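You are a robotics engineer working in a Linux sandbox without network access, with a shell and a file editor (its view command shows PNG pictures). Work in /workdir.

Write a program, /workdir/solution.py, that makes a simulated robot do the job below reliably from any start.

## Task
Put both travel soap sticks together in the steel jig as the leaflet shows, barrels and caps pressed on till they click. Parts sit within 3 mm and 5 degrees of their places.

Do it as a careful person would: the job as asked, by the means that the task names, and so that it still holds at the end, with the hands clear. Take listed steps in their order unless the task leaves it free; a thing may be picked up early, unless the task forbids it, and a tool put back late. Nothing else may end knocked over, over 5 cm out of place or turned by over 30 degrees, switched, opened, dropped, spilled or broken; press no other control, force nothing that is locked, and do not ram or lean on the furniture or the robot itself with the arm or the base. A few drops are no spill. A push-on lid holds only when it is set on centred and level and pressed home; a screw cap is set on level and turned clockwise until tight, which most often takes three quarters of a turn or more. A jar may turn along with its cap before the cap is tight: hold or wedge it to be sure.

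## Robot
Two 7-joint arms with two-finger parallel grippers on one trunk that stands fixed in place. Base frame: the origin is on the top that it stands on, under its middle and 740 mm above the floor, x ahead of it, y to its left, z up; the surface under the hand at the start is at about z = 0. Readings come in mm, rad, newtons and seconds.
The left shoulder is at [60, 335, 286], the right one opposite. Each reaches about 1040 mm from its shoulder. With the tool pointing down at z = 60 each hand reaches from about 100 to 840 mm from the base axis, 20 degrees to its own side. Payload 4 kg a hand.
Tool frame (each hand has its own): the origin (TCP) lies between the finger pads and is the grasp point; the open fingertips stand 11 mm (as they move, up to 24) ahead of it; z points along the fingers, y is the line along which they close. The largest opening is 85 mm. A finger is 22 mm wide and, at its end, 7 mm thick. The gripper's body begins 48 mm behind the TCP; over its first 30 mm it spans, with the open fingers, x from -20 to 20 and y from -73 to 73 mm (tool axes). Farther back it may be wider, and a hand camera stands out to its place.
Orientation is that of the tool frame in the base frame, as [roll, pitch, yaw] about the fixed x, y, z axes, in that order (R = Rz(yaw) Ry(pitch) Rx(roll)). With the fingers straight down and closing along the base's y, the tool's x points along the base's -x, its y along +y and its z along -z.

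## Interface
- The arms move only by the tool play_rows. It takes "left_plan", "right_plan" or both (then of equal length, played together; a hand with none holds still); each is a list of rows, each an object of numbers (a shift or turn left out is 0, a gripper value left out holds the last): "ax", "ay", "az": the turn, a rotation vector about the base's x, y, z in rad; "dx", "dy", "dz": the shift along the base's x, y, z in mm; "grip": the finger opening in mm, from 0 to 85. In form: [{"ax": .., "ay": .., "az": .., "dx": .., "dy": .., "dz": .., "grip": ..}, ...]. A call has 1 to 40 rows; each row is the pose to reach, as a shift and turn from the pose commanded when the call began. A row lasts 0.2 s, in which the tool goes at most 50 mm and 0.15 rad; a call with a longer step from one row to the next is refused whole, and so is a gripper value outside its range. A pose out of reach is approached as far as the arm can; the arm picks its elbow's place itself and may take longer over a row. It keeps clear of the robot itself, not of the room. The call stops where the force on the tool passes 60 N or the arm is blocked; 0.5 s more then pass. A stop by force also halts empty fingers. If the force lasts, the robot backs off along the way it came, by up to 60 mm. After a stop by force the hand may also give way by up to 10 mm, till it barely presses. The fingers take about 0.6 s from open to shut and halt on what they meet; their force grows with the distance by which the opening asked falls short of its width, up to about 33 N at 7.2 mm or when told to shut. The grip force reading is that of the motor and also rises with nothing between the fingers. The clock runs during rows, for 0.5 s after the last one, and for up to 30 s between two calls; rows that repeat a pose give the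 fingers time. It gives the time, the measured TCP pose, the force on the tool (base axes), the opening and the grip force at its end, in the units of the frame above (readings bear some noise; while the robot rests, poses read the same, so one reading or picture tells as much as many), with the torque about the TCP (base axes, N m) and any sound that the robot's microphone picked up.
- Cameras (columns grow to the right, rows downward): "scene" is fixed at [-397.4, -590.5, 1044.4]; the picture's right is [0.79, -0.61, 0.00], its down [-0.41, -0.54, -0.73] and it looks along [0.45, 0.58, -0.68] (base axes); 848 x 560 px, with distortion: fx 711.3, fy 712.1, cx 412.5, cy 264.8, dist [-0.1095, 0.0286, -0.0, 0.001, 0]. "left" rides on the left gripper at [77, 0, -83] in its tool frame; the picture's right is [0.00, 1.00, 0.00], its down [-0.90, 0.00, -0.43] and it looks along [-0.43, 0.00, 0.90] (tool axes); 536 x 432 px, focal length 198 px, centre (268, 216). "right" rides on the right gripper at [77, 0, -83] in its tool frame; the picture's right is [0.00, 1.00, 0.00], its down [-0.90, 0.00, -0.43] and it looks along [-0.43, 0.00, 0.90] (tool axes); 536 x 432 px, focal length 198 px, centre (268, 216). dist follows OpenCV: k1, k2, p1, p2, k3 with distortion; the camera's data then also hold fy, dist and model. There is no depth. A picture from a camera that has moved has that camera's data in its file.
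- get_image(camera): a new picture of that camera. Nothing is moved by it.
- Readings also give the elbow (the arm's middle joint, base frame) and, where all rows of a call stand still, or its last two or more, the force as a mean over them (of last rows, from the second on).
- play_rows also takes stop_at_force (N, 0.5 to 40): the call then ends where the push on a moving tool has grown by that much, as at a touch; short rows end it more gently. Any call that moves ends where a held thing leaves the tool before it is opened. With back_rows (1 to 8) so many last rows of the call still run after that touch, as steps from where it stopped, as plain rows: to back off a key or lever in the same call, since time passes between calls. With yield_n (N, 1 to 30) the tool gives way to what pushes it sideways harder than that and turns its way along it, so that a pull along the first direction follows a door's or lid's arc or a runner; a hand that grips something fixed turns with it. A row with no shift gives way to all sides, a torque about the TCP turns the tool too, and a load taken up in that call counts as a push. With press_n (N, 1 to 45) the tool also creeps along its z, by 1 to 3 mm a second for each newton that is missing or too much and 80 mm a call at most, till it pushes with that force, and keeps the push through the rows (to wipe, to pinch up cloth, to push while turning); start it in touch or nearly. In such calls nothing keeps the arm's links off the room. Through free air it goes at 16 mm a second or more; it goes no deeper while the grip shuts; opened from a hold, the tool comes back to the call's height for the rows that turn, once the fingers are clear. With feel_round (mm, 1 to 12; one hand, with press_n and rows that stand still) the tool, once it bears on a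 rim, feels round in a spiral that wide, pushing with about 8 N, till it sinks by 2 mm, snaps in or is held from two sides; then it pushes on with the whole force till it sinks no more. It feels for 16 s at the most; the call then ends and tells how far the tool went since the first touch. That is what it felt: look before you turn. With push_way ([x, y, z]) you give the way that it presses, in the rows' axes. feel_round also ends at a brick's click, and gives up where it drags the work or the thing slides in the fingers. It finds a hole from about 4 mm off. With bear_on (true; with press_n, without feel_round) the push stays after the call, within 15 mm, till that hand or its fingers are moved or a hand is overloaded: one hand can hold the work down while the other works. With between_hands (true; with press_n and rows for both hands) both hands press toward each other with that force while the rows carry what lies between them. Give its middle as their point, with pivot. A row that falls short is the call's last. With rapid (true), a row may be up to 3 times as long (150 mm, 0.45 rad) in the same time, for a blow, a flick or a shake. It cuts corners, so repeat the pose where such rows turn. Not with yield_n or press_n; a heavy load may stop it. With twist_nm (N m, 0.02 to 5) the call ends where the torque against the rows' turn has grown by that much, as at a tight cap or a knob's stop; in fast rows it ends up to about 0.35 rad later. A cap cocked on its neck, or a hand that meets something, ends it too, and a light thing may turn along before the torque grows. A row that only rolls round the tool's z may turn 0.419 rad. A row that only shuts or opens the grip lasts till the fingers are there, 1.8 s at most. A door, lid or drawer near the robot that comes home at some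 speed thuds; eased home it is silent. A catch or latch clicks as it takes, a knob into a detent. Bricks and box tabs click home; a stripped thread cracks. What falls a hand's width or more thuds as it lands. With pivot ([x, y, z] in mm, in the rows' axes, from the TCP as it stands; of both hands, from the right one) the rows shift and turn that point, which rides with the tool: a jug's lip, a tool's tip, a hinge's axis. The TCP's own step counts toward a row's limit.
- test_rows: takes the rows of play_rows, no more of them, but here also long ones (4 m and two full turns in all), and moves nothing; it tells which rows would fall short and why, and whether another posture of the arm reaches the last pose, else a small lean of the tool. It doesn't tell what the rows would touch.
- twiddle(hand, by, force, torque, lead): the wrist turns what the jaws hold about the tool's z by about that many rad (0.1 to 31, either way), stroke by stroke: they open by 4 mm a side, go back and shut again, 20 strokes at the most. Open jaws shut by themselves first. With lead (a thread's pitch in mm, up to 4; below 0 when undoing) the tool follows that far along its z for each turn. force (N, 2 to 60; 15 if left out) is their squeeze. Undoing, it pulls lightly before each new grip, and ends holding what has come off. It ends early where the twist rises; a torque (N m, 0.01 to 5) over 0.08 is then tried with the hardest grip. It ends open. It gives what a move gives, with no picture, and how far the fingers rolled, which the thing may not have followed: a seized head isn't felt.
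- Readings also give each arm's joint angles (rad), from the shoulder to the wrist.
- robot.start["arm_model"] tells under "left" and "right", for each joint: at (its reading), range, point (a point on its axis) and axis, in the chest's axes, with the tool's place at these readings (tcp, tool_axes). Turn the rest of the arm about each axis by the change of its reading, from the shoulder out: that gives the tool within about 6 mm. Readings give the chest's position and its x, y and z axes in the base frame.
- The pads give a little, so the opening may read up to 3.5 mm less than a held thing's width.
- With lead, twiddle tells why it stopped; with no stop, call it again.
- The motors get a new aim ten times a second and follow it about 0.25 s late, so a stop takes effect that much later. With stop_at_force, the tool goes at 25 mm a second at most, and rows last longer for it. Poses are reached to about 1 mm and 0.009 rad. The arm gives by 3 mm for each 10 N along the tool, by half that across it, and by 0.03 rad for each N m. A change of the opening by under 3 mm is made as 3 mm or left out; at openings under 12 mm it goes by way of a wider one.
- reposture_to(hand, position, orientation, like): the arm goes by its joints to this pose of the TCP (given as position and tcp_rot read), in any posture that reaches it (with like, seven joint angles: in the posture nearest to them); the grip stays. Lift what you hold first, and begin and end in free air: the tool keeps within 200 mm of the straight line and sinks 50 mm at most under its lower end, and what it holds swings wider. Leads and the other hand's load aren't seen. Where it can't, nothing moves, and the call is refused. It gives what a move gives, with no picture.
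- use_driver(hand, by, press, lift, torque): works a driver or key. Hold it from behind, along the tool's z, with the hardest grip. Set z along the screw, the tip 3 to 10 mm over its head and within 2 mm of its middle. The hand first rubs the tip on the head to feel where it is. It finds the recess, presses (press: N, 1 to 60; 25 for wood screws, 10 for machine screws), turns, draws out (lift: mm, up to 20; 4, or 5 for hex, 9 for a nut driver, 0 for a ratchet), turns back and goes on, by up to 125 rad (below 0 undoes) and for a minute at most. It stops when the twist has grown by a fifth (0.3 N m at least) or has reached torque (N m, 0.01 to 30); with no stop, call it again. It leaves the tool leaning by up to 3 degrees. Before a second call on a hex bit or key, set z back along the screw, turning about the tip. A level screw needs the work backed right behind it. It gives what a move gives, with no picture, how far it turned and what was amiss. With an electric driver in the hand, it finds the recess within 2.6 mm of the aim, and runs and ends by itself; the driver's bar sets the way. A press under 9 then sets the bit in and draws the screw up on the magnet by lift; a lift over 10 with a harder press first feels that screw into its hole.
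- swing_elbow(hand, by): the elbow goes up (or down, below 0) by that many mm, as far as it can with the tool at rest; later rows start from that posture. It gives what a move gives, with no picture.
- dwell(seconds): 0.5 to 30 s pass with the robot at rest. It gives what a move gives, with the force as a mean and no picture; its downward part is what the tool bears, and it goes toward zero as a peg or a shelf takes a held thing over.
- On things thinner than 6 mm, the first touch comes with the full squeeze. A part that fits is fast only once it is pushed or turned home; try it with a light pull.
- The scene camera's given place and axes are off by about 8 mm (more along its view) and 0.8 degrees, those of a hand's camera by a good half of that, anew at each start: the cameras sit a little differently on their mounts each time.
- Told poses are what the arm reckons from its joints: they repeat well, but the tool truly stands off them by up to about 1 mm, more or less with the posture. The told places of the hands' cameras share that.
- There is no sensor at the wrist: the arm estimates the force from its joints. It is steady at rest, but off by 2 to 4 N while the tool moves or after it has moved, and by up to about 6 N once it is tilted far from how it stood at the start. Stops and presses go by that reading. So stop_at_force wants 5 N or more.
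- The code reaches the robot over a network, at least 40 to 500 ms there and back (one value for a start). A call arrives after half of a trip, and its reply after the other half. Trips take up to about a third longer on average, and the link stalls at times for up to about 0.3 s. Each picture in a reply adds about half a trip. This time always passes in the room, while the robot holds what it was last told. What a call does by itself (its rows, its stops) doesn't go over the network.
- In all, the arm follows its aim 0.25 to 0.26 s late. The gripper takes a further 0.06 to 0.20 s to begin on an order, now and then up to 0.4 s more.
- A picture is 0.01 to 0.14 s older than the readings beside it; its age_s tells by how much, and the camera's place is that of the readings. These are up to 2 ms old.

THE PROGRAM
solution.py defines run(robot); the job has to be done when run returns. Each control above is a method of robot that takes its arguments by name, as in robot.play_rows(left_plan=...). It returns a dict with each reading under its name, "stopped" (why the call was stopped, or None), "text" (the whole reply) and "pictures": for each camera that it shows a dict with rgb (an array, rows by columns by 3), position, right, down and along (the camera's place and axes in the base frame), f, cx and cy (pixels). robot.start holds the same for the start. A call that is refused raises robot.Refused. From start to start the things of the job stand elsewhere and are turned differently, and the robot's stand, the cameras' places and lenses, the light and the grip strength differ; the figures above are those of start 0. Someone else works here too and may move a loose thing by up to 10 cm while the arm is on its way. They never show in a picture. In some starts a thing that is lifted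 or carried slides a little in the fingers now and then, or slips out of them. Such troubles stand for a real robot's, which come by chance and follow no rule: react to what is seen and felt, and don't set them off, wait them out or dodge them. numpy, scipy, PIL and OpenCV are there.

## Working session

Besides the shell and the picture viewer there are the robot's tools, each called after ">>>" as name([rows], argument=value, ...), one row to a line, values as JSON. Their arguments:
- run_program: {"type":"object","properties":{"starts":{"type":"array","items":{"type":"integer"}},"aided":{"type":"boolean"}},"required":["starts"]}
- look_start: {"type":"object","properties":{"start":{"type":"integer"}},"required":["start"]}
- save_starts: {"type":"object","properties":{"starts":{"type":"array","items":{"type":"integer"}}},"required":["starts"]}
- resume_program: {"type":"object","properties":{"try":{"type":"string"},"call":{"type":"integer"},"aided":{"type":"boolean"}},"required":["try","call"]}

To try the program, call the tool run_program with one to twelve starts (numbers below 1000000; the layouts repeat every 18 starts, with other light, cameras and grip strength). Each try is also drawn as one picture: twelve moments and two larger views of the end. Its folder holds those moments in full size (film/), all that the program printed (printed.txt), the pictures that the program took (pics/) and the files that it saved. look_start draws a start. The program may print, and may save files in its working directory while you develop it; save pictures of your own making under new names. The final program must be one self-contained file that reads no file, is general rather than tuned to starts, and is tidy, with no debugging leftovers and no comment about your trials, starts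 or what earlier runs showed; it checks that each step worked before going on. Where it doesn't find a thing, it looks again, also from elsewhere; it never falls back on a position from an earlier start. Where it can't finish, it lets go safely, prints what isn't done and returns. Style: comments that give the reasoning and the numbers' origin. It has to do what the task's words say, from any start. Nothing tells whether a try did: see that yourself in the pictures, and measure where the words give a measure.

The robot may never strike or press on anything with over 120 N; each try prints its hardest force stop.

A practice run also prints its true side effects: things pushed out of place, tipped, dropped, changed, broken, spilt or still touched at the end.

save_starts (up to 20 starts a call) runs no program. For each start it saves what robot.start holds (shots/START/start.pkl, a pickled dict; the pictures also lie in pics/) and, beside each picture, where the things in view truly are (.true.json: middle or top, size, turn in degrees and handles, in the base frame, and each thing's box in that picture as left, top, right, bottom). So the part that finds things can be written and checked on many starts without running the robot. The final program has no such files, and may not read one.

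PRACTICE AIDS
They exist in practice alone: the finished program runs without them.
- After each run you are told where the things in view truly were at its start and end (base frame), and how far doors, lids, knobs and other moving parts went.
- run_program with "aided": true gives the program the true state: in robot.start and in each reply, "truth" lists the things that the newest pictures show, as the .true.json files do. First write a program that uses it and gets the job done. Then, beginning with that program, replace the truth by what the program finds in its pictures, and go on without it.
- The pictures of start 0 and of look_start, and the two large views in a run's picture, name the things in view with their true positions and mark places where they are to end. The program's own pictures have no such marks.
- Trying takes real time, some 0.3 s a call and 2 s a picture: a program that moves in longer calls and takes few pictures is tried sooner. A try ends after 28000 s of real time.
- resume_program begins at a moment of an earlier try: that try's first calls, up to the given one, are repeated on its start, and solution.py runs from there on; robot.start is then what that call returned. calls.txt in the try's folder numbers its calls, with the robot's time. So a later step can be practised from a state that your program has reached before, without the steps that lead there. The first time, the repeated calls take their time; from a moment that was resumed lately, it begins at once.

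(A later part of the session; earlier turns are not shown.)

```bash
cd /workdir && cat src/70_job.py src/50_planning.py
```

```text
# ---------------------------------------------------------------------------
# The job
# ---------------------------------------------------------------------------

# Poses of the left hand (x, y, z, heading, tilt) from which its camera sees the table ahead,
# round the pole and on both sides of the arm's column.
STATIONS = [(270, 430, 280, 0.3, 0.35), (200, 140, 270, 0.0, 0.3), (220, 0, 200, -1.57, 0.3),
            (230, 110, 260, -3.1, 0.45), (290, 330, 280, -2.2, 0.45)]
FURTHER_STATIONS = [(400, 120, 380, -0.8, 0.2), (400, 420, 380, 0.6, 0.2), (120, 600, 380, 2.6, 0.3)]
# Doubts for a held part, along the heading, along the closing line and upward.
SINKING = np.array([0, 0.5, 5, 0, 0, 0])
SWIVELLING = np.array([3, 0.5, 5, 0, 0.1, 0])
MOST_SETBACKS = 9  # with any one part
MOST_SURVEYS = 30
CLICKING = ("barrel", "cap")
PECKS = [np.zeros(3)] + [radius * level(angle) for radius, first in ((1.3, 0), (2.5, 45), (3, 0))
                         for angle in np.radians(first + np.array([0, 180, 90, 270]))]


class Job:
    def __init__(self, robot):
        self.robot = robot
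        self.arms = [Arm(robot, hand) for hand in SIDE]
        self.scene = Scene(self.arms)

    def note(self, *args):
        pass

    # -- getting about

    def travel(self, arm, way):
        """Go from the open to the top of this way."""
        path = self.scene.route(arm, [], way, arm.opening, arm.held, MARGIN - LEEWAY)
        if not path:
            raise Trouble(f"the {arm.hand} hand finds no clear path")
        arm.follow(path)

    def way(self, arm, held, part, approach):
        """The way to the pose in which the hand holds the part at rest, from there outward."""
        pose = holding_pose(arm.hand, held, part, approach)
        way = self.scene.way(arm, pose, part, arm.opening, arm.held, MARGIN - LEEWAY)
        if not way:
            raise Trouble(f"there is no room for the hand at the {part.name}")
        return way

    def withdraw(self, arm, part):
        """Rise into the open from where the part is: with it if it is held."""
        way = self.scene.way(arm, arm.pose, part, arm.opening, arm.held, 0)
        arm.follow(way[1:] if way else [arm.pose.raised(HIGH)])

    def retire(self, arm):
        try:
            self.travel(arm, [arm.rest])
        except Trouble:
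            arm.go(subdivided([arm.pose, arm.pose.raised(300)], 20, 0.1))
        arm.reset_posture()

    def get_ready(self):
        """Take both hands up, back from the leaflet, and out to their sides."""
        for arm in self.arms:
            high = arm.pose.raised(arm.rest.position[2])
            arm.go(subdivided([arm.pose, high, high.shifted((330 - high.position[0], 0, 0))], 25, 0.1))
        for arm in sorted(self.arms, key=lambda arm: -abs(arm.position[1])):
            arm.reset_posture()

    # -- looking

    def look(self, arm):
        picture = self.robot.get_image(camera=arm.hand)["pictures"][arm.hand]
        return View(picture, arm.camera, arm.joints(), TRUNK + solids_of(self.arms))

    def survey(self, stations):
        views = []
        for arm in self.arms:
            arm.grip(85)
            for station in stations:
                pose = mirrored(arm.hand, *station)
                if arm.can_follow([pose]):
                    with suppress(Trouble):
                        arm.follow([pose])
                        views.append(self.look(arm))
            with suppress(Trouble):
                arm.follow([arm.rest])
            arm.reset_posture()
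        self.scene.take_stock(views)

    def inspect(self, arm, goal):
        """A close view, in which no loose part near the hand, nor any under the goal, may be missing."""
        scene, view = self.scene, self.look(arm)
        past_load = copy(view)
        past_load.screens = view.screens + (arm.load.solids() if arm.held else [])
        for part in scene.things()[1:]:
            near = 12 if part.name in scene.home else 200
            if apart(part.middle, goal.middle) < near and scene.is_gone(part, [past_load]):
                raise Trouble(f"the {part.name} is no longer where it was")
        return view

    def measure(self, arm, part, either_way=False):
        """The exact place of a part that should be at rest by the hand."""
        views, others = [self.inspect(arm, part)], self.scene.things(part)
        if overlap(views[0], part, others)[0].sum() < 0.1:  # end on, a barrel shows no colour
            return part
        guesses = [(part, 0.0)] + [(part.flipped(), 0.05)] * either_way
        score, found = ranked(match(guess, SLIDING, views, others, handicap) for guess, handicap in guesses)[0]
        self.note("measure", found, part, score)
        if score < 0.55:
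            raise Trouble(f"the {part.name} is not where it should be")
        found = self.scene.parts[part.name] = right_way_round(found, views, others)
        if found.axis @ part.axis < 0:
            raise Trouble(f"the {part.name} is the other way round")
        return found

    def reckon_load(self, arm, view, goal):
        """Allow for how the held part has slid in the fingers.

        One view tells distance badly. So a slide is taken to be straight down or up, as weight
        and pushing make it, unless the part then fits the picture far worse."""
        load, frame = arm.load, turn(arm.pose.heading * UP)
        guesses = [(load.nudged(rise * UP), SINKING, 0.003 * abs(rise)) for rise in (0, 7, -7, -14, -21)
                   if rise >= 0 or load.middle[2] + rise > goal.middle[2] - 4]
        guesses += [(load.nudged(0, angle * frame[:, 1]), SWIVELLING, 0.12) for angle in (0, -0.3, 0.3)]
        score, found = ranked(match(guess, doubts, [view], self.scene.things(), handicap, frame)
                              for guess, doubts, handicap in guesses)[0]
        self.note("held", found, load, score)
        slide = found.origin - load.origin
        # Under 2 mm may be the picture's own error, except across it, where it is exact.
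        arm.hold(found if np.linalg.norm(slide) > 2 else load.nudged(slide @ frame[:, 1] * frame[:, 1]))

    def aim(self, arm, goal):
        """Look at the held part and at where it is to go; returns the corrected goal."""
        scene, view = self.scene, self.inspect(arm, goal)
        self.reckon_load(arm, view, goal)
        load = arm.load
        if not scene.jig.covers(goal.origin):
            pixels = view.project(goal.middle * (1, 1, 0) + np.vstack([r * SPOKES for r in (10, 25, 40)]))
            unexplained = view.cast(pixels, solids_of(scene.things() + [load]) + view.screens)[0] < 0
            if np.mean(unexplained & (sample(view.maps["grey"], pixels) > 0)) > 0.1:
                raise Trouble(f"something stands where the {goal.name} was to be set down")
            return goal
        (jig,), (seen,) = adjust([scene.jig], SLIDING, [view], scene.things()[1:] + [load])
        self.note("jig", jig, scene.jig, seen)
        if seen < 0.65:
            raise Trouble("the jig is no longer where it was")
        scene.shift_jig(jig)
        for part in scene.beneath(goal)[:-1]:
            (found,), (seen,) = adjust([part], SLIDING / 5, [view], scene.things(part) + [load], (3, 2))
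            self.note("base", found, part, seen)
            scene.parts[part.name] = found
        return scene.seat(goal)

    # -- handling

    def pick(self, arm, part, held, approach):
        arm.grip(open_for(held))
        self.travel(arm, self.way(arm, held, part, approach))
        part = self.measure(arm, part)
        arm.creep(self.way(arm, held, part, approach)[::-1])
        close = self.measure(arm, part, either_way=part.kind == "foot")  # from afar its ends look alike
        # The first look is from as far as the goal will be seen, so the camera's errors cancel.
        arm.take(close if apart(close.middle, part.middle) > 3 else part)
        self.note("width", arm.opening)
        del self.scene.parts[part.name]

    def bring(self, arm, goal, approach):
        """Carry the held part to just above the goal; returns the goal as seen from close by."""
        self.travel(arm, self.way(arm, arm.held, goal, approach))
        goal = self.aim(arm, goal)
        try:
            arm.creep(self.way(arm, arm.held, goal, approach)[:0:-1])
        except Trouble:
            # A part that has sunk in the fingers since the look merely arrives early.
            if not arm.held or apart(arm.load.middle, goal.middle) > 3:
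                raise
        return goal

    def push_home(self, arm, seat, approach):
        """Lower the held part onto its seat; tells if it went home."""
        home, clicks = holding_pose(arm.hand, arm.held, seat, approach), seat.kind in CLICKING
        if not arm.clicked:
            arm.go([home.raised(arm.position[2])] * 3, stop_at_force=10)
            self.note("aligned", arm.position - home.position)
            arm.feel(home.shifted((-8 if clicks else -3) * UP), 12)  # enough to slide it down a chamfer
        if not arm.clicked:
            self.reckon_load(arm, self.look(arm), seat)
        self.note("felt", arm.clicked, arm.load.origin[2] - seat.origin[2], arm.position - home.position)
        # Beads are met about 3 mm above the seat and want up to 24 N; the rings are 6 mm deep.
        for force in (28, 38) if clicks else (18,):
            proud = arm.load.origin[2] - seat.origin[2]
            if proud < 9 and not arm.clicked if clicks else 2 < proud < 6:
                arm.feel(arm.pose.shifted(arm.give(force) - max(proud, 3) * UP), force + 2)
                self.note("pressed", arm.clicked, arm.read("contact_force"), arm.position - home.position)
        return arm.clicked if clicks else arm.load.origin[2] - seat.origin[2] < 2.8

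    def release(self, arm, part):
        self.scene.parts[part.name] = part
        arm.let_go()
        self.withdraw(arm, part)
        self.measure(arm, part)

    def fit(self, arm, seat, approach):
        """Put the held part in its place; where it catches on a rim, try again a little aside."""
        for peck in PECKS:
            if self.push_home(arm, seat.nudged(peck), approach):
                self.scene.home.add(seat.name)
                return self.release(arm, seat)
            arm.arrive([arm.pose.shifted(4 * UP)])  # too little to draw a foot that clings out of its ring
        if arm.load.origin[2] < seat.origin[2] + 10:
            self.release(arm, seat)
        raise Trouble(f"the {seat.name} does not go home")

    def set_down(self, arm, stop, approach):
        arm.feel(holding_pose(arm.hand, arm.held, stop, approach).shifted(-5 * UP), 6)
        self.release(arm, stop)

    def make(self, move):
        self.note("move", move)
        arm, goal = move.arm, move.goal
        deliver = self.fit if self.scene.jig.covers(goal.origin) else self.set_down
        self.pick(arm, self.scene.parts[goal.name], move.held, move.pick)
        if np.linalg.norm(arm.load.origin - goal.origin) < 6 and arm.load.axis @ goal.axis > np.cos(0.1):
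            deliver(arm, goal, move.pick)  # it has dropped into its place, and may cling to what is below
        else:
            self.withdraw(arm, arm.load)
            deliver(arm, self.bring(arm, goal, move.place), move.place)
        self.retire(arm)

    def advance(self, part):
        """Take the part one move nearer to its place."""
        if part.name not in self.scene.parts:
            raise Trouble(f"the {part.name} was not found")
        for arm in self.arms:
            arm.grip(2 * part.radius + CLEARANCE)  # reach is tested with the present opening
        move = self.scene.plan(self.scene.parts[part.name])
        if not move:
            raise Trouble(f"no hand can get at the {part.name}")
        move.arm.clicked = False
        try:
            self.make(move)
        except Trouble:
            self.free_hand(move)
            if move.arm.clicked and self.scene.jig.covers(move.goal.origin):  # it went home all the same
                self.scene.parts[part.name] = move.goal
                self.scene.home.add(part.name)
            raise

    # -- setbacks

    def unload(self, arm):
        """Set what is held down on a free spot; failing that, let go of it where it touches."""
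        scene = self.scene
        stops = scene.stopovers(arm.held, [axis for axes in ATTITUDES[::-1] for axis in axes])
        while arm.held and (stop := next(stops, None)):
            with suppress(Trouble):
                if arm.load.middle[2] < OVERHEAD or scene.jig.covers(arm.load.middle):
                    arm.follow([arm.pose.raised(180)])
                approach = scene.delivery(arm, [], arm.held, stop)
                if approach:
                    self.set_down(arm, self.bring(arm, stop, approach), approach)
        if arm.held:
            arm.held = None
            arm.feel(arm.pose.shifted(-arm.position[2] * UP), 6)

    def free_hand(self, move):
        arm, part = move.arm, move.goal
        if arm.held and not arm.clicked:
            self.unload(arm)
        arm.held = None
        arm.grip(open_for(move.held))
        with suppress(Trouble):
            self.withdraw(arm, self.scene.parts.get(part.name, part))
        self.retire(arm)

    def to_do(self):
        return [part for part in PARTS if part.name not in self.scene.home]

    def work(self):
        self.get_ready()
        for _ in range(MOST_SURVEYS):
            try:
                self.survey(STATIONS + FURTHER_STATIONS * (self.scene.setbacks > 1))
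                for part in self.to_do():
                    while part.name not in self.scene.home:
                        self.advance(part)
                    self.scene.setbacks = 0
            except Trouble as trouble:
                print(f"Setback: {trouble}.")
                self.scene.setbacks += 1
            if not self.to_do() or self.scene.setbacks > MOST_SETBACKS:
                break


def run(robot):
    job = Job(robot)
    job.work()
    left_over = ", ".join(part.name for part in job.to_do())
    print(f"Not done: these parts are not fitted: {left_over}." if left_over
          else "Both soap sticks are put together; barrels and caps clicked home.")

# ---------------------------------------------------------------------------
# Planning grips and paths
# ---------------------------------------------------------------------------

MARGIN = 6.0  # planned gap to anything that is not meant to be touched
LEEWAY = 3.0  # how much of it may be lost when a close look corrects a place
ROOMY = 20.0  # gaps from here on are all as good
OVERHEAD = 85.0  # in transit, hand and load stay above the tallest loose part
HIGH = 230.0  # with the TCP this high, hand and load clear the finished cases and the bracket
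HEADINGS = np.radians(np.arange(0, 360, 15))
FITTING_TILTS = np.radians([0, 10, -10, 20, -20, 30, -30, 40, -40, 50])
TURNING_TILTS = np.radians(np.arange(-175, 180, 10))
# Fingertips above a part's underside: 2 mm over the ring's rim for a foot and over the
# barrel's for a stick; barrel and cap get the pads' whole length, for pressing.
GRIP_HEIGHT = {"foot": 8.0, "barrel": 14.0, "stick": 56.0, "cap": 9.0}


def grip_at(part, tilt, pad_point, height):
    """The part in the tool's frame: upright when the tool has this tilt, and with the point
    between the pads on its axis at this height."""
    axes = Pose(None, 0.0, tilt).axes
    tcp = height * UP - axes @ (pad_point + fingertip(2 * part.radius) * UP)
    return part.at(np.zeros(3), np.eye(3)).within(tcp, axes)


def grips(part, fitting):
    """The ways to hold the part."""
    if fitting:
        # The more the pads are tilted, the nearer to their low corner they have to take it.
        corners = -11 * np.clip(FITTING_TILTS / np.radians(45), -1, 1)
        heights = GRIP_HEIGHT[part.kind] + (11 - np.abs(corners)) * np.abs(np.sin(FITTING_TILTS))
        return [grip_at(part, tilt, np.array([x, 0, 0]), height)
                for tilt, x, height in zip(FITTING_TILTS, corners, heights)]
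    # To be fetched or turned over, a part is held at its middle by the very tips. If it has
    # rolled against something, only its ends may be free; the pads cover 12 mm of those.
    middle = (fingertip(part.height) + part.radius - 12) * UP
    return ([grip_at(part, tilt, -2 * UP, part.height / 2) for tilt in TURNING_TILTS]
            + [part.centred(middle, level(angle)) for angle in (-np.pi / 2, np.pi / 2)])


def approaches(held, part):
    """The tool's orientations in which its fingers close across the part as `held` has it."""
    bearing = np.arctan2(part.axis[1], part.axis[0])
    if by_the_ends(held):
        return [Pose(None, bearing + held.axis[1] * np.pi / 2, tilt)
                for tilt in FITTING_TILTS if abs(part.axis[2]) < 0.15]
    headings = HEADINGS if abs(part.axis[2]) > np.cos(0.15) else (bearing, bearing + np.pi)
    return [Pose(None, heading, 0.0) for heading in headings]


def holding_pose(hand, held, part, pose):
    """The given pose, tilted and shifted so that what is held coincides with the part."""
    if not by_the_ends(held):
        lean = np.arctan2(part.axis @ level(pose.heading), part.axis[2])
        pose = pose._replace(tilt=wrap(np.arctan2(held.axis[0], -held.axis[2]) - lean))
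    # Of a standing part the underside matters most.
    along = 0 if part.axis[2] > 0.9 else part.height / 2
    position = part.origin + along * part.axis - pose.axes @ (held.origin + along * held.axis)
    return unwound(hand, pose._replace(position=position))


@lru_cache(maxsize=None)
def hand_points(opening):
    return np.vstack([solid.surface() for solid in hand_shape(opening) + [CAMERA_BODY]])


class Space:
    """Where one hand, with a given opening and load, may go.

    The solids that are `close`, like the table, need no margin: they are what the part rests on."""

    def __init__(self, hand, opening, held, table, solids, close=()):
        self.hand, self.table, self.solids = hand, table, [*solids, *close]
        self.bodies = [hand_points(round(opening))]
        if held:
            self.bodies.append(np.vstack([solid.surface() for solid in held.solids()]))
        self.credit = np.zeros((len(self.bodies), len(self.solids) + 1))
        self.credit[0, len(solids):] = self.credit[1:, -1] = MARGIN
        self.credit[1:, len(solids):-1] = np.inf
        corners = np.array([solid.corners() for solid in self.solids])
        self.low, self.high = corners.min(1) - ROOMY, corners.max(1) + ROOMY

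    def gaps(self, pose):
        """From the hand and the load (rows) to each solid and to the table (columns)."""
        gaps = np.full(self.credit.shape, ROOMY)
        for own, body in zip(gaps, self.bodies):
            points = pose.position + body @ pose.axes.T
            own[-1] = np.min(points[:, 2] - self.table.read(self.table.heights, points))
            for i in np.flatnonzero(np.all((points.min(0) < self.high) & (points.max(0) > self.low), 1)):
                own[i] = self.solids[i].distance(points[points[:, 2] < self.high[i, 2]]).min()
        return np.minimum(gaps, ROOMY) + self.credit

    def in_reach(self, pose):
        """The elbow folds till the wrist is 243 mm from the shoulder, the wrist bends by 2.1 rad
        and the last joint turns 3.05 rad each way; a wandering elbow uses up some of both. The
        wrist also keeps off the shoulder's axis and away from walls."""
        wrist, shoulder = pose.wrist, SHOULDER[self.hand]
        return (255 < np.linalg.norm(wrist - shoulder) < 715 and apart(wrist, shoulder) > 110
                and -150 < wrist[0] < 500 and -0.9 < pose.tilt < 1.2 and wrist_bend(self.hand, pose) < 1.9
                and abs(pose.heading - arm_bearing(self.hand, pose)) < 2.8)

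    def allows(self, path, margin):
        """The last pose keeps the margin; the way there loses none of what there was."""
        if not all(map(self.in_reach, path[1:])) or self.gaps(path[-1]).min() < margin:
            return False
        least = np.minimum(self.gaps(path[0]), margin) - 1
        return all(self.in_reach(pose) and np.all(self.gaps(pose) >= least)
                   for pose in path[1:-1] + subdivided(path, 15, 0.05))

    def way_out(self, pose, lift, margin):
        """The poses from this one up into the open, the first `lift` mm straight up; or None.

        Where something overhangs, the way slants, or it runs level till it is clear."""
        lowest = min(np.min(body @ pose.axes[2]) for body in self.bodies) + pose.position[2]
        rise = max(OVERHEAD - lowest, lift + 45)  # from there the camera sees past the load
        options = [(0, False), *product((-25, 25, -50, 50, -80, 80), (False, True))]
        # A tilt that brings the camera over the load is made up for by backing away.
        for aside, is_level in sorted(options, key=lambda option: abs(option[0] + 60 * max(pose.tilt, 0))):
            shift = aside * level(pose.heading)
            corners = [lift * UP] + [shift + lift * UP] * is_level + [shift + rise * UP]
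            way = [pose] + [pose.shifted(corner) for corner in corners]
            if self.allows(way, margin) and self.allows([way[-1], way[-1].raised(HIGH)], margin):
                return way
        return None

    def crossings(self, start, goal, margin):
        """Paths between two poses in the open, the lowest and most direct first.

        The detours do their turning in front of the robot, where there is most room."""
        for height, hub in product((0, 150, 190, HIGH, 300, 380), (None, (240, 100), (300, 250))):
            path = [start.raised(height), goal.raised(height), goal]
            if hub:
                place = mirrored(self.hand, *hub, max(pose.position[2] for pose in path), 0, 0).position
                path[1:1] = [start._replace(position=place), goal._replace(position=place)]
            path = [b for a, b in zip([start] + path, path) if a.steps_to(b, 0.1, 0.001) > 1] or [goal]
            if self.allows([start] + path, margin):
                yield path
```

```bash
cd /workdir && cat src/20_vision.py src/40_motion.py
```

```text
# ---------------------------------------------------------------------------
# Measuring in the hand cameras' pictures
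# ---------------------------------------------------------------------------

# How far a hand camera may be off what is told: shift (mm) and turn (rad) on its mount, focal
# length (share), and its arm's joints, whose readings put the tool off by about 1 mm in 400.
CAMERA_DOUBT = np.repeat([5.0, 0.008, 0.01, 0.0025], [3, 3, 1, 7])
HIGHLIGHT = 225  # brighter pixels begin to lose their colour
PALE = -0.1  # limit on the grey map for white sides, which take on half of the table's brown
EDGE_BIAS = -0.17  # px: coloured patches measure this much too small all round
EDGE_DOUBT = 0.8  # px: twice an edge point's scatter, because neighbours err alike
TABLE_RATIOS = np.array([-0.19, -0.22])  # log green/red and blue/green of the brown top in white light
SURELY_TABLE = Box.spanning((0, 280), (-450, 450), (-1, 1))  # round the arms' own feet


def in_work_area(points):
    """The stretch of table that is searched: from its near edge to well beyond both arms."""
    return (points[..., 0] > -130) & (points[..., 0] < 560) & (np.abs(points[..., 1]) < 640)


def pixel_grid(low, high, step=1):
    return np.stack(np.meshgrid(*[np.arange(a, b, step) for a, b in zip(low, high)]), -1).astype(float)


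class Camera:
    """What is learnt about one hand's camera: those errors, and its colour cast."""

    def __init__(self):
        self.errors = np.zeros(len(CAMERA_DOUBT))
        self.cast = None


class View:
    """One picture of a hand camera."""

    def __init__(self, picture, camera, joints, screens):
        self.rgb = picture["rgb"].astype(np.float32)
        self.size = np.array(self.rgb.shape[1::-1])
        self.told_eye = np.array(picture["position"], float)
        self.told_axes = np.column_stack([picture[k] for k in ("right", "down", "along")])
        self.told_focal = picture["f"]
        self.centre = np.array([picture["cx"], picture["cy"]])
        self.camera = camera
        # In any one picture, a joint's error acts like an error of the mount.
        points, axes = joints
        swing = [np.cross(axes, self.told_eye - points) @ self.told_axes, axes @ self.told_axes, np.zeros((7, 1))]
        self.effects = np.vstack([np.eye(7), np.hstack(swing)])
        self.screens = screens  # solids of the robot that hide what is behind them
        self.maps = self.colour_maps()

    def colour_maps(self):
        """Per colour, a picture that is above zero where that colour shows.

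        Log ratios of the channels do not change with shade. The table, as the camera's first
        view shows it, gives the cast. Green against the mean of red and blue is zero for both
        table and steel, 0.19 for green soap and -0.24 for purple soap; the plastics lie twice
        as far out. The limits are half way. The camera squeezes highlights, which is undone."""
        logs = np.log(cv2.GaussianBlur(self.rgb + 2 * np.maximum(self.rgb - HIGHLIGHT, 0), (0, 0), 0.6) + 8)
        ratios = np.diff(logs, axis=2)
        if self.camera.cast is None:
            pixels = pixel_grid((0, 0), self.size, 4)
            bare = SURELY_TABLE.distance(self.on_level(pixels, 0)) < 0
            bare &= self.cast(pixels, self.screens)[0] < 0
            self.camera.cast = np.median(ratios[::4, ::4][bare], axis=0) - TABLE_RATIOS
        over_red, over_green = (ratios - self.camera.cast).astype(np.float32).transpose(2, 0, 1)
        greenness = (over_red - over_green) / 2
        return {"green": np.minimum(greenness - 0.09, np.minimum(over_red, -over_green - 0.02)),
                "purple": np.minimum(-greenness - 0.11, over_green - 0.05),
                "grey": over_red + over_green - TABLE_RATIOS.sum() / 2}

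    def optics(self):
        mount = self.camera.errors @ self.effects
        return (self.told_eye + self.told_axes @ mount[:3], self.told_axes @ turn(mount[3:6]),
                self.told_focal * (1 + mount[6]))

    @property
    def eye(self):
        return self.optics()[0]

    def project(self, points):
        eye, axes, focal = self.optics()
        local = (points - eye) @ axes
        return self.centre + focal * local[..., :2] / np.maximum(local[..., 2:], 1.0)

    def rays(self, pixels):
        _, axes, focal = self.optics()
        return unit((pixels - self.centre) / focal @ axes[:, :2].T + axes[:, 2])

    def on_level(self, pixels, height):
        """The points at this height that the pixels show."""
        eye, rays = self.eye, self.rays(pixels)
        return eye + rays * (height - eye[2]) / np.minimum(rays[..., 2:], -1e-3)

    def shows(self, pixels, border=0):
        return np.all((pixels >= border) & (pixels <= self.size - 1 - border), axis=-1)

    def cast(self, pixels, solids):
        """For each pixel, the index of the nearest solid (-1 for none) and its distance."""
        eye, rays = self.eye, self.rays(pixels)
        index, depth = np.full(rays.shape[:-1], -1), np.full(rays.shape[:-1], np.inf)
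        if rays.size:
            # Solids wholly outside the cone round these rays need no closer look.
            sight = unit(rays.reshape(-1, 3).mean(0))
            spread = np.arccos(min((rays @ sight).min(), 1.0))
            for i, solid in enumerate(solids):
                way = solid.centre - eye
                far, size = np.linalg.norm(way), np.linalg.norm(solid.half)
                if far <= size or np.arccos(way @ sight / far * 0.999999) < spread + np.arcsin(size / far):
                    hit = solid.hit(eye, rays)
                    index[hit < depth] = i
                    depth = np.minimum(depth, hit)
        return index, depth


def sample(image, pixels):
    return map_coordinates(image, [pixels[..., 1], pixels[..., 0]], order=1, mode="nearest")


Edges = namedtuple("Edges", "view local pixels normals expected")


def traced(view, points, tangents, reach):
    """Those points of a line that are well within the picture, their pixels and its normals."""
    pixels = view.project(points)
    normals = unit(view.project(points + 0.1 * tangents) - pixels + 1e-12)[:, ::-1] * (-1, 1)
    keep = view.shows(pixels, reach + 3)
    return points[keep], pixels[keep], normals[keep]


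def rim_edges(view, part, others, reach):
    """Where the brightness jumps at the part's rim, which is what the next part has to meet.

    Light and shade leave only about 60 % of it to be seen."""
    extra, height, sign = RIM[part.kind]
    circle = (CASE_RADIUS[part.colour] + extra) * SPOKES + height * UP
    points, pixels, normals = traced(view, part.origin + circle @ part.axes.T,
                                     np.cross(UP, SPOKES) @ part.axes.T, reach)
    steps = np.arange(-reach - 1, reach + 1.1, 0.25)
    lines = pixels[:, None] + steps[:, None] * normals[:, None]
    depth = view.cast(lines[:, [0, -1]], solids_of(others) + view.screens)[1]
    brightness = sample(view.rgb.mean(2), lines)
    jump = sign * (brightness[:, :-8] - brightness[:, 8:])
    offset = steps[4:-4][jump.argmax(1)]
    expected = ((depth.min(1) > np.linalg.norm(points - view.eye, axis=1))
                & (unit(view.eye - points) @ part.axis > 0.4))
    found = expected & (np.abs(offset) < reach) & (jump.max(1) > 0.15 * brightness.mean(1))
    local, pixels = (points - part.origin) @ part.axes, pixels + offset[:, None] * normals
    return Edges(view, local[found], pixels[found], normals[found], 0.6 * expected.sum())


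def colour_edges(view, thing, others, reach):
    """Where the thing's colour ends, within `reach` pixels of where it is expected to."""
    eye = view.eye
    points, pixels, normals = traced(view, *thing.outline(eye), reach)

    # A line counts where the model has the thing's colour on just one side, and nothing in front.
    own = thing.solids()
    solids = own + solids_of(others) + view.screens
    steps = np.array([-2.0, -0.3, 0.3, 2.0])
    index, depth = view.cast(pixels[:, None] + steps[:, None] * normals[:, None], solids)
    alike = np.array([s.colour == thing.colour for s in solids] + [False])[index]
    inside = alike & (index < len(own))
    hidden = (index >= len(own)) & (depth < np.linalg.norm(points - eye, axis=1)[:, None] - 4)
    outside = ~alike & ~hidden
    facing = (inside[:, :2].all(1) & outside[:, 2:].all(1)).astype(int)
    facing -= inside[:, 2:].all(1) & outside[:, :2].all(1)
    keep = facing != 0
    points, pixels, normals = points[keep], pixels[keep], (normals * facing[:, None])[keep]

    # Roughly: the steepest fall of the colour on the way out, with that colour just inside.
    steps = np.arange(-reach - 1.5, reach + 1.75, 0.5)
    profile = sample(view.maps[thing.colour], pixels[:, None] + steps[:, None] * normals[:, None])
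    inner, outer = profile[:, :-6], profile[:, 6:]
    fall = np.where((inner > 0) & (outer < inner / 2), profile[:, 1:-5] - profile[:, 5:-1], 0)
    pixels = pixels + steps[3:-3][fall.argmax(1), None] * normals
    found = fall.max(1) > 0.08

    # Finely: blur mixes the two sides' colours, so the edge is where the mix is half and half.
    steps = np.linspace(-2, 2, 17)
    for _ in range(2):
        line = pixels[:, None] + steps[:, None] * normals[:, None]
        rgb = np.stack([sample(view.rgb[..., c], line) for c in range(3)], -1)
        within, beyond = rgb[:, :3].mean(1), rgb[:, -3:].mean(1)
        contrast = within - beyond
        # Mere brightness of the background counts little, as shadows gather round things.
        shade = unit(beyond + 1)
        weights = contrast - 0.9 * shade * np.sum(contrast * shade, 1, keepdims=True)
        mix = np.einsum("nsc,nc->ns", rgb - beyond[:, None], weights)
        mix /= np.sum(contrast * weights, 1, keepdims=True) + 1e-6
        pixels = pixels + (np.clip(mix[:, 2:-2], 0, 1).mean(1, keepdims=True) - 0.5) * 3.25 * normals
    local = (points - thing.origin) @ thing.axes
    return Edges(view, local[found], (pixels - EDGE_BIAS * normals)[found], normals[found], len(found))


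def find_edges(views, thing, others, reach):
    finders = [colour_edges] + [rim_edges] * (thing.kind in RIM and reach <= 3)  # rims are easily mistaken
    return [finder(view, thing, others, reach) for view in views for finder in finders]


def misfit(edges, thing):
    """By how many pixels the edges lie outside the model's, and how the model's would move
    with the camera's errors and with the thing's shift and turn."""
    eye, axes, focal = edges.view.optics()
    points = thing.origin + edges.local @ thing.axes.T
    local = (points - eye) @ axes
    outward = np.sum(edges.normals * local[:, :2], 1) / local[:, 2]
    error = np.sum(edges.normals * (edges.pixels - edges.view.centre), 1) - focal * outward
    pull = np.column_stack([edges.normals, -outward]) * focal / local[:, 2:]
    by_camera = np.column_stack([-pull, np.cross(pull, local), focal * outward]) @ edges.view.effects.T
    pull = pull @ axes.T
    return error, by_camera, np.stack([pull, thing.effective(np.cross(points - thing.middle, pull))], 1)


def share_seen(edges, thing):
    """How much of the expected outline was found where the model has it."""
    slack = 1.2 if thing.kind == "jig" else 0.4  # mm; the plate's chamfer shows or not with the light
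    fits = [misfit(edge, thing) for edge in edges if edge.expected]
    found = sum(np.sum(np.abs(error) < 0.6 + slack * np.linalg.norm(by_thing[:, 0], axis=1))
                for error, _, by_thing in fits)
    return found / max(sum(edge.expected for edge in edges), 1)


def adjust(things, doubts, views, others=(), reaches=(6, 3, 2), cameras=(), frame=np.eye(3)):
    """Move the things, and calibrate any cameras given, till the outlines fit the views.

    The doubts say how far a thing may be off: three shifts and three turns in the axes of
    `frame`. Returns the things and, for each, the share of its outline that was seen."""
    split = 6 * len(things)
    scale = np.concatenate([doubts] * len(things) + [CAMERA_DOUBT] * len(cameras))
    gone = np.concatenate([np.zeros(split)] + [camera.errors / CAMERA_DOUBT for camera in cameras])
    for reach in reaches:
        edges = [find_edges(views, thing, [t for t in (*things, *others) if t is not thing], reach)
                 for thing in things]
        for _ in range(5):
            normal, gradient = np.eye(len(scale)), -gone
            for i, thing in enumerate(things):
                own = np.r_[6 * i:6 * i + 6, split:len(scale)]
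                for edge in edges[i]:
                    error, by_camera, by_thing = misfit(edge, thing)
                    by_cameras = [by_camera * (camera is edge.view.camera) for camera in cameras]
                    slope = np.hstack([(by_thing @ frame).reshape(-1, 6), *by_cameras]) * scale[own]
                    weight = 1 / (1 + (4 * error / reach) ** 2) / EDGE_DOUBT ** 2
                    normal[np.ix_(own, own)] += slope.T * weight @ slope
                    gradient[own] += slope.T @ (weight * error)
            step = np.linalg.solve(normal, gradient)
            gone += step
            step *= scale
            things = [thing.nudged(*twist @ frame.T)
                      for thing, twist in zip(things, step[:split].reshape(-1, 2, 3))]
            for camera, change in zip(cameras, step[split:].reshape(-1, len(CAMERA_DOUBT))):
                camera.errors += change
    return things, [share_seen(own, thing) for thing, own in zip(things, edges)]


def overlap(view, part, others):
    """Compare the part's expected patch with the picture.

    Returns the areas on which the two agree and disagree, for the coloured and for the white
    portion, as shares of the coloured one. What is hidden, bleached by glare or out of the
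    picture counts in none."""
    own = part.solids()
    corners = np.vstack([solid.corners() for solid in own])
    eye, axes, _ = view.optics()
    outline = view.project(corners)
    if np.min((corners - eye) @ axes[:, 2]) < 20 or not view.shows(outline).any():
        return np.zeros((2, 2))
    low, high = outline.min(0) - 2, outline.max(0) + 2
    pixels = pixel_grid(low, high, max(1.0, np.max(high - low) / 32))
    rest = solids_of(others) + view.screens
    (index, depth), (behind, farther) = view.cast(pixels, own), view.cast(pixels, rest)
    looks = np.array([solid.colour for solid in own] + [""])[index]
    plain = np.array([solid.colour in ("grey", "white") for solid in rest] + [True])[behind]
    coloured, white = looks == part.colour, looks == "white"
    shown = sample(view.maps[part.colour], pixels) > 0
    clear = view.shows(pixels) & np.where(index < 0, plain, depth < farther) & (looks != "any")
    bleached = sample(view.rgb[..., 1], pixels) > HIGHLIGHT
    pale = sample(view.maps["grey"], pixels) > PALE
    areas = np.array([[coloured & shown, (coloured ^ shown) & ~bleached], [white & pale, white & ~pale]])
    # Seen nearly end on, a label is a blurred sliver, which should count for little.
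    return np.sum(areas & clear, axis=(2, 3)) * coloured.sum() / max(coloured.sum(), white.sum() / 2, 1) ** 2


def likeness(part, views, others):
    """From 0 to 1: how well the views bear the part out. A mere glimpse cannot score high."""
    (right, wrong), (white, not_white) = sum(overlap(view, part, others) for view in views)
    return right / max(right + wrong, 0.07 * len(views)) * (white + 0.01) / (white + not_white + 0.01)


Match = namedtuple("Match", "score part")


def match(guess, doubts, views, others, handicap=0.0, frame=np.eye(3)):
    """The guess fitted to the views, and scored by area and outline. Unlikelier guesses, and
    those with more freedom to fit, get a handicap."""
    (part,), (seen,) = adjust([guess], doubts, views, others, frame=frame)
    return Match((2 * likeness(part, views, others) + seen) / 3 - handicap, part)


def ranked(matches):
    return sorted(matches, key=lambda entry: -entry.score)


# ---------------------------------------------------------------------------
# Moving the arms
# ---------------------------------------------------------------------------

CLEARANCE = 14.0  # the fingers come and go this much wider than the part


class Trouble(Exception):
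    """A step did not go as planned; the scene needs a fresh look."""


class Pose(namedtuple("Pose", "position heading tilt")):
    """A pose of the tool with its fingers closing level.

    heading is the bearing of the camera's side, counted on past a half turn so that it also
    tells how the wrist is wound; a tilt above zero leans the wrist away from that side."""

    @property
    def axes(self):
        c, s = np.cos(self.heading), np.sin(self.heading)
        ct, st = np.cos(self.tilt), np.sin(self.tilt)
        return np.array([[c * ct, s, c * st], [s * ct, -c, s * st], [st, 0, -ct]])

    @property
    def wrist(self):
        return self.position - WRIST_BEHIND_TCP * self.axes[:, 2]

    def shifted(self, shift):
        return self._replace(position=self.position + shift)

    def raised(self, height):
        return self.shifted(max(height - self.position[2], 0) * UP)

    def toward(self, other, share):
        return Pose(*(a + (b - a) * share for a, b in zip(self, other)))

    def steps_to(self, other, length, angle):
        """How many steps of at most this length and angle lead to the other pose."""
        swing = np.hypot(other.heading - self.heading, other.tilt - self.tilt)
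        return int(max(np.linalg.norm(other.position - self.position) / length, swing / angle)) + 1


def subdivided(path, length, angle, ease=float):
    """The poses after the path's first, in steps of at most this length and angle."""
    return [a.toward(b, ease(share)) for a, b in zip(path, path[1:])
            for share in np.linspace(0, 1, a.steps_to(b, length, angle) + 1)[1:]]


def arm_bearing(hand, pose):
    x, y, _ = pose.wrist - SHOULDER[hand]
    return np.arctan2(y, x)


def wrist_bend(hand, pose):
    """The angle between forearm and tool, if the elbow is straight up."""
    reach = pose.wrist - SHOULDER[hand]
    span = np.linalg.norm(reach)
    along = (span ** 2 + FOREARM ** 2 - UPPER_ARM ** 2) / (2 * span)
    downward = unit(np.cross(reach, np.cross(reach, UP)))
    forearm = along * unit(reach) + np.sqrt(max(FOREARM ** 2 - along ** 2, 0)) * downward
    return np.arccos(unit(forearm) @ pose.axes[:, 2])


def unwound(hand, pose):
    """The same pose, counted so that the last joint stays within a half turn of its zero,
    at which the camera faces away from the shoulder."""
    bearing = arm_bearing(hand, pose)
    return pose._replace(heading=bearing + wrap(pose.heading - bearing))


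def mirrored(hand, x, y, z, heading, tilt):
    """A pose given for the left hand, for either hand."""
    return Pose(np.array([x, SIDE[hand] * y, z], float), SIDE[hand] * heading, tilt)


def by_the_ends(held):
    """Whether a part, given in the tool's frame, has a finger at each end."""
    return abs(held.axis[1]) > 0.7


def girth(held):
    return held.height if by_the_ends(held) else 2 * held.radius


def open_for(held):
    return girth(held) + CLEARANCE


class Arm:
    """One arm's readings and motions."""

    REST = (270, 620, 380, 0.9, 0.0)  # out to its own side, well above the leaflet's top
    ELBOW_UP = [-0.9, 0.1, 0.0, 1.5, 0.0, 1.5, 0.0]

    def __init__(self, robot, hand):
        self.robot, self.hand, self.readings = robot, hand, dict(robot.start)
        self.camera = Camera()
        self.rest = mirrored(hand, *self.REST)
        self.held = None  # the part in the fingers, in the tool's frame
        self.clicked = False  # whether a click was heard since it set out for the present part
        self.update()

    def read(self, name):
        return np.array(self.readings[f"{self.hand}_{name}"], float)

    def joints(self):
        """A point on each joint's axis, and the axes."""
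        model = self.readings["arm_model"][self.hand]
        points, axes = np.add(model["point"], self.readings["chest position"]), np.array(model["axis"])
        for i, angle in enumerate(self.read("joint angles") - model["at"]):
            spin = turn(angle * axes[i]).T
            points[i:], axes[i:] = points[i] + (points[i:] - points[i]) @ spin, axes[i:] @ spin
        return points, axes

    def update(self, reply=()):
        """Take in new readings, and correct the tool's pose for what is known of the joints' errors."""
        self.readings.update(reply)
        (points, axes), errors, told = self.joints(), self.camera.errors[-7:], self.read("position")
        self.position = told + errors @ np.cross(axes, told - points)
        self.axes = turn(errors @ axes) @ Rotation.from_euler("xyz", self.read("tcp_rot")).as_matrix()

    @property
    def opening(self):
        return float(self.read("gripper_width"))

    @property
    def pose(self):
        axes = self.axes
        heading = np.arctan2(axes[0, 1], -axes[1, 1])
        return unwound(self.hand, Pose(self.position, heading, np.arctan2(axes[2, 0], -axes[2, 2])))

    @property
    def load(self):
        """The held part in the base frame."""
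        return self.held.placed(self.position, self.axes)

    def hold(self, part):
        self.held = part.within(self.position, self.axes)

    def take(self, part):
        """Shut the fingers on the part, which centres and squares it between them."""
        self.grip(0)
        part = part.within(self.position, self.axes)
        if abs(self.opening - girth(part)) > 4:  # the pads give by up to 3.5 mm
            raise Trouble(f"the fingers missed the {part.name}")
        squared = unit(part.axis * ((0, 1, 0) if by_the_ends(part) else (1, 0, 1)))
        self.held = part.nudged(part.middle * (0, -1, 0), np.cross(part.axis, squared))

    def let_go(self):
        opening, self.held = open_for(self.held), None
        self.grip(opening)

    def solids(self):
        elbow = self.read("elbow")
        links = [Cylinder.between(elbow, end, 48) for end in (SHOULDER[self.hand], self.pose.wrist)]
        return links + [solid.placed(self.position, self.axes) for solid in hand_shape(self.opening)]

    def rows(self, poses):
        position, axes = self.position, self.axes
        rows, last = [], np.zeros(3)
        for pose in poses:
            rotvec = Rotation.from_matrix(pose.axes @ axes.T).as_rotvec()
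            if np.linalg.norm(rotvec - last) > np.pi:  # past a half turn it has to count on
                rotvec -= 2 * np.pi * unit(rotvec)
            rows.append(row(pose.position - position, rotvec))
            last = rotvec
        return rows

    def play(self, rows, **options):
        """Play the rows; returns why they were stopped, or None."""
        try:
            reply = self.robot.play_rows(**{f"{self.hand}_plan": rows}, **options)
        except self.robot.Refused as refusal:
            return str(refusal)
        self.update(reply)
        heard = " ".join(line for line in reply["text"].splitlines() if line.startswith("heard"))
        self.clicked |= "snap" in heard or "click" in heard
        lost = self.held and ("left the tool" in (reply["stopped"] or "") or self.opening < girth(self.held) / 2)
        if lost and not self.clicked:
            name, self.held = self.held.name, None
            raise Trouble(f"the {name} slipped out of the fingers")
        return reply["stopped"]

    def can_follow(self, path):
        poses = subdivided([self.pose] + path, np.inf, 0.7)
        try:
            return "fall short" not in self.robot.test_rows(**{f"{self.hand}_plan": self.rows(poses)})["text"]
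        except self.robot.Refused:
            return False

    def go(self, poses, **options):
        """One row for each pose; returns why the motion was stopped, or None."""
        for start in range(0, len(poses), 40):
            stopped = self.play(self.rows(poses[start:start + 40]), **options)
            if stopped:
                return stopped
        return None

    def arrive(self, poses, **options):
        goal = poses[-1]
        stopped = self.go(poses + [goal] * 2, **options)  # time to come to rest before a picture
        if not stopped and np.linalg.norm(self.position - goal.position) > 2:
            stopped = self.go([goal] * 3, **options)  # over a long way the joints' errors add up
        if stopped or np.linalg.norm(self.position - goal.position) > 5:
            raise Trouble(f"the {self.hand} hand did not get where it should: {stopped or 'out of reach'}")

    def follow(self, path):
        """Go through the poses in straight legs, easing at each so that no corner is cut."""
        length, angle = (18, 0.075) if self.held else (30, 0.09)  # easing peaks at 1.5 times this
        self.arrive(subdivided([self.pose] + path, length, angle, lambda s: s * s * (3 - 2 * s)))

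    def creep(self, path):
        """Go through the poses slowly, ready to stop at an unexpected touch."""
        self.arrive(subdivided([self.pose] + path, 5, 0.05), stop_at_force=10)

    def feel(self, pose, force):
        """Push toward the pose till the force has grown by this much, then take the load off.

        At 7.5 mm/s the stop's delay adds only about 6 N."""
        if not self.go(subdivided([self.pose, pose], 1.5, 0.02) + [pose], stop_at_force=force):
            self.play([row(self.position - pose.position)])

    def give(self, force):
        """Where to aim, from a touch, for this force straight down. The arm gives by 0.3 mm/N
        along the tool and by half that across it."""
        along = self.axes[:, 2]
        return -0.15 * force * (UP + along * along[2])

    def grip(self, opening):
        if abs(opening - self.opening) > 3:
            self.play([{"grip": float(opening)}])

    def reset_posture(self):
        """Go to rest with the elbow up: moves in rows let it wander, which costs reach."""
        angles = Rotation.from_matrix(self.rest.axes).as_euler("xyz")
        with suppress(self.robot.Refused):
            self.update(self.robot.reposture_to(hand=self.hand, position=self.rest.position.tolist(),
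                                                orientation=angles.tolist(), like=self.ELBOW_UP))


def row(shift, rotvec=(0, 0, 0)):
    return dict(zip(("dx", "dy", "dz", "ax", "ay", "az"), map(float, (*shift, *rotvec))))
```

```bash
cd /workdir && ls runs | tail -20; cat dev/resurv.py; cat final.sh; ls runs/035_start3014 | head -30; grep -v test_rows runs/035_start3014/notes.txt | head -70
```

```text
034_start1009
034_start1014
034_start2070
034_start2072
034_start2075
034_start2078
034_start2083
034_start2086
035_start3006
035_start3007
035_start3008
035_start3009
035_start3010
035_start3011
035_start3012
035_start3013
035_start3014
035_start3015
035_start3016
035_start3017
# replays every later survey of the given runs offline and lists the parts that are not plainly standing, or are missed
from surv import *
def surveys(L):
    st=[mirrored(h,*s).position for h in SIDE for s in STATIONS+FURTHER_STATIONS]
    idx=[i for i,l in enumerate(L) if not l['load'] and min(np.linalg.norm(np.array(l['state'][l['cam']+'_position'])-p) for p in st)<6]
    G=[]
    for i in idx:
        if G and G[-1][-1]==i-1 and not (L[i]['cam']=='left' and L[i-1]['cam']=='right'):G[-1].append(i)
        else:G.append([i])
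    return G
def state_at(L,G,k):
    l=L[G[k][0]];arms=[arm_of(h,dict(L[G[k][-1]]['state'])) for h in SIDE];S=Scene(arms)
    for a in arms:
        m=next(L[i] for i in G[k] if L[i]['cam']==a.hand);a.camera.errors=pad(m['mount']);a.camera.cast=m['cast']
    cams={a.hand:a.camera for a in arms};S.table=Table(views_of([L[i] for i in G[0]],cams)[0])
    S.parts={p[0]:unpk(p) for p in l['things']};S.jig=S.parts.pop('jig')
    S.home=set(l['home']) if 'home' in l else {n for n,p in S.parts.items() if np.linalg.norm(p.origin-S.jig.seat(p).origin)<3}
    V,TT=views_of([L[i] for i in G[k]],cams);return S,V,TT
def odd(S,V,TT):
    out=[]
    for p in PARTS:
        q,T=S.parts.get(p.name),TT.get(p.name);n=p.colour[0]+p.kind[0]
        if not q: out.append('%s MISSING %s'%(n,T and (T['centre'],T.get('tilt'))));continue
        if not T: continue
        e=np.linalg.norm(q.middle-T['centre']);lean=np.degrees(np.arccos(np.clip(q.axis[2],-1,1)));t=T.get('tilt',0)
        bad=e>4 or (abs(lean-t)>8 and not(p.kind=='stick' and abs(180-lean-t)<8))
        if bad or t>3: out.append('%s %se%.0f %d/%d s%.2f'%(n,'WRONG '*int(bad),e,lean,t,match(q,SLIDING,V,S.things(q)).score))
    return ', '.join(out)
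if __name__=='__main__':
  for f in sys.argv[1:]:
    L=llog(f);G=surveys(L);out=[];last=None
    for k in range(1,len(G)):
        S,V,TT=state_at(L,G,k);key=str(sorted((n,np.round(np.array(t['centre'])/5).tolist()) for n,t in TT.items() if n!='leaflet'))
        if key==last: continue
        last=key;t0=time.time();S.take_stock(V);o=odd(S,V,TT)
        if o:out.append('#%d(%ds) %s'%(k,time.time()-t0,o))
    if out:print(f[5:].replace('_start',':'),' | '.join(out),flush=True)
#!/bin/bash
# builds the final solution.py: the sources without the logging hooks
cd /workdir; ./build.sh; python3 - <<'PY'
import re
s=open('dev/sol.py').read()
s=s.replace('''    def note(self, *args):
        pass

''','')
s=re.sub(r'(?m)^ *self\.note\(.*\n','',s)
open('solution.py','w').write(s)
PY
python3 -m pyflakes solution.py 2>/dev/null; grep -n "note" solution.py; python3 -c "import solution"; rm -rf __pycache__
calls.txt
film
film.png
log.pkl
notes.txt
pics
printed.txt
solution.py
[44/9]MOVE green foot left tilt 0 pick -105 place -45 goal [ 120.8 -184.    14. ] [0. 0. 1.]
[47/10]  measure green foot d[0.8 1.8 0. ] lean 0.0 seen 0.98 err[ 1.1  1.4 -0.3] tilt 0
[49/11]  measure green foot d[-0.1  0.6  0. ] lean 0.0 seen 0.95 err[ 1.   2.  -0.3] tilt 0
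[50/11]  width 34.8
  #53 play_rows stopped in row 11 (left hand): the held thing left the tool; the commanded pose is now the measured one []
!! Setback: the green foot slipped out of the fingers.
!! Setback: the green foot was not found.
!! Setback: the green foot was not found.
!! Setback: the green foot was not found.
!! Setback: the green foot was not found.
!! Setback: the green foot was not found.
!! Setback: the green foot was not found.
!! Setback: the green foot was not found.
!! Setback: the green foot was not found.
!! Setback: the green foot was not found.
!! Not done: these parts are not fitted: green foot, purple foot, green barrel, purple barrel, green stick, purple stick, green cap, purple cap.
```

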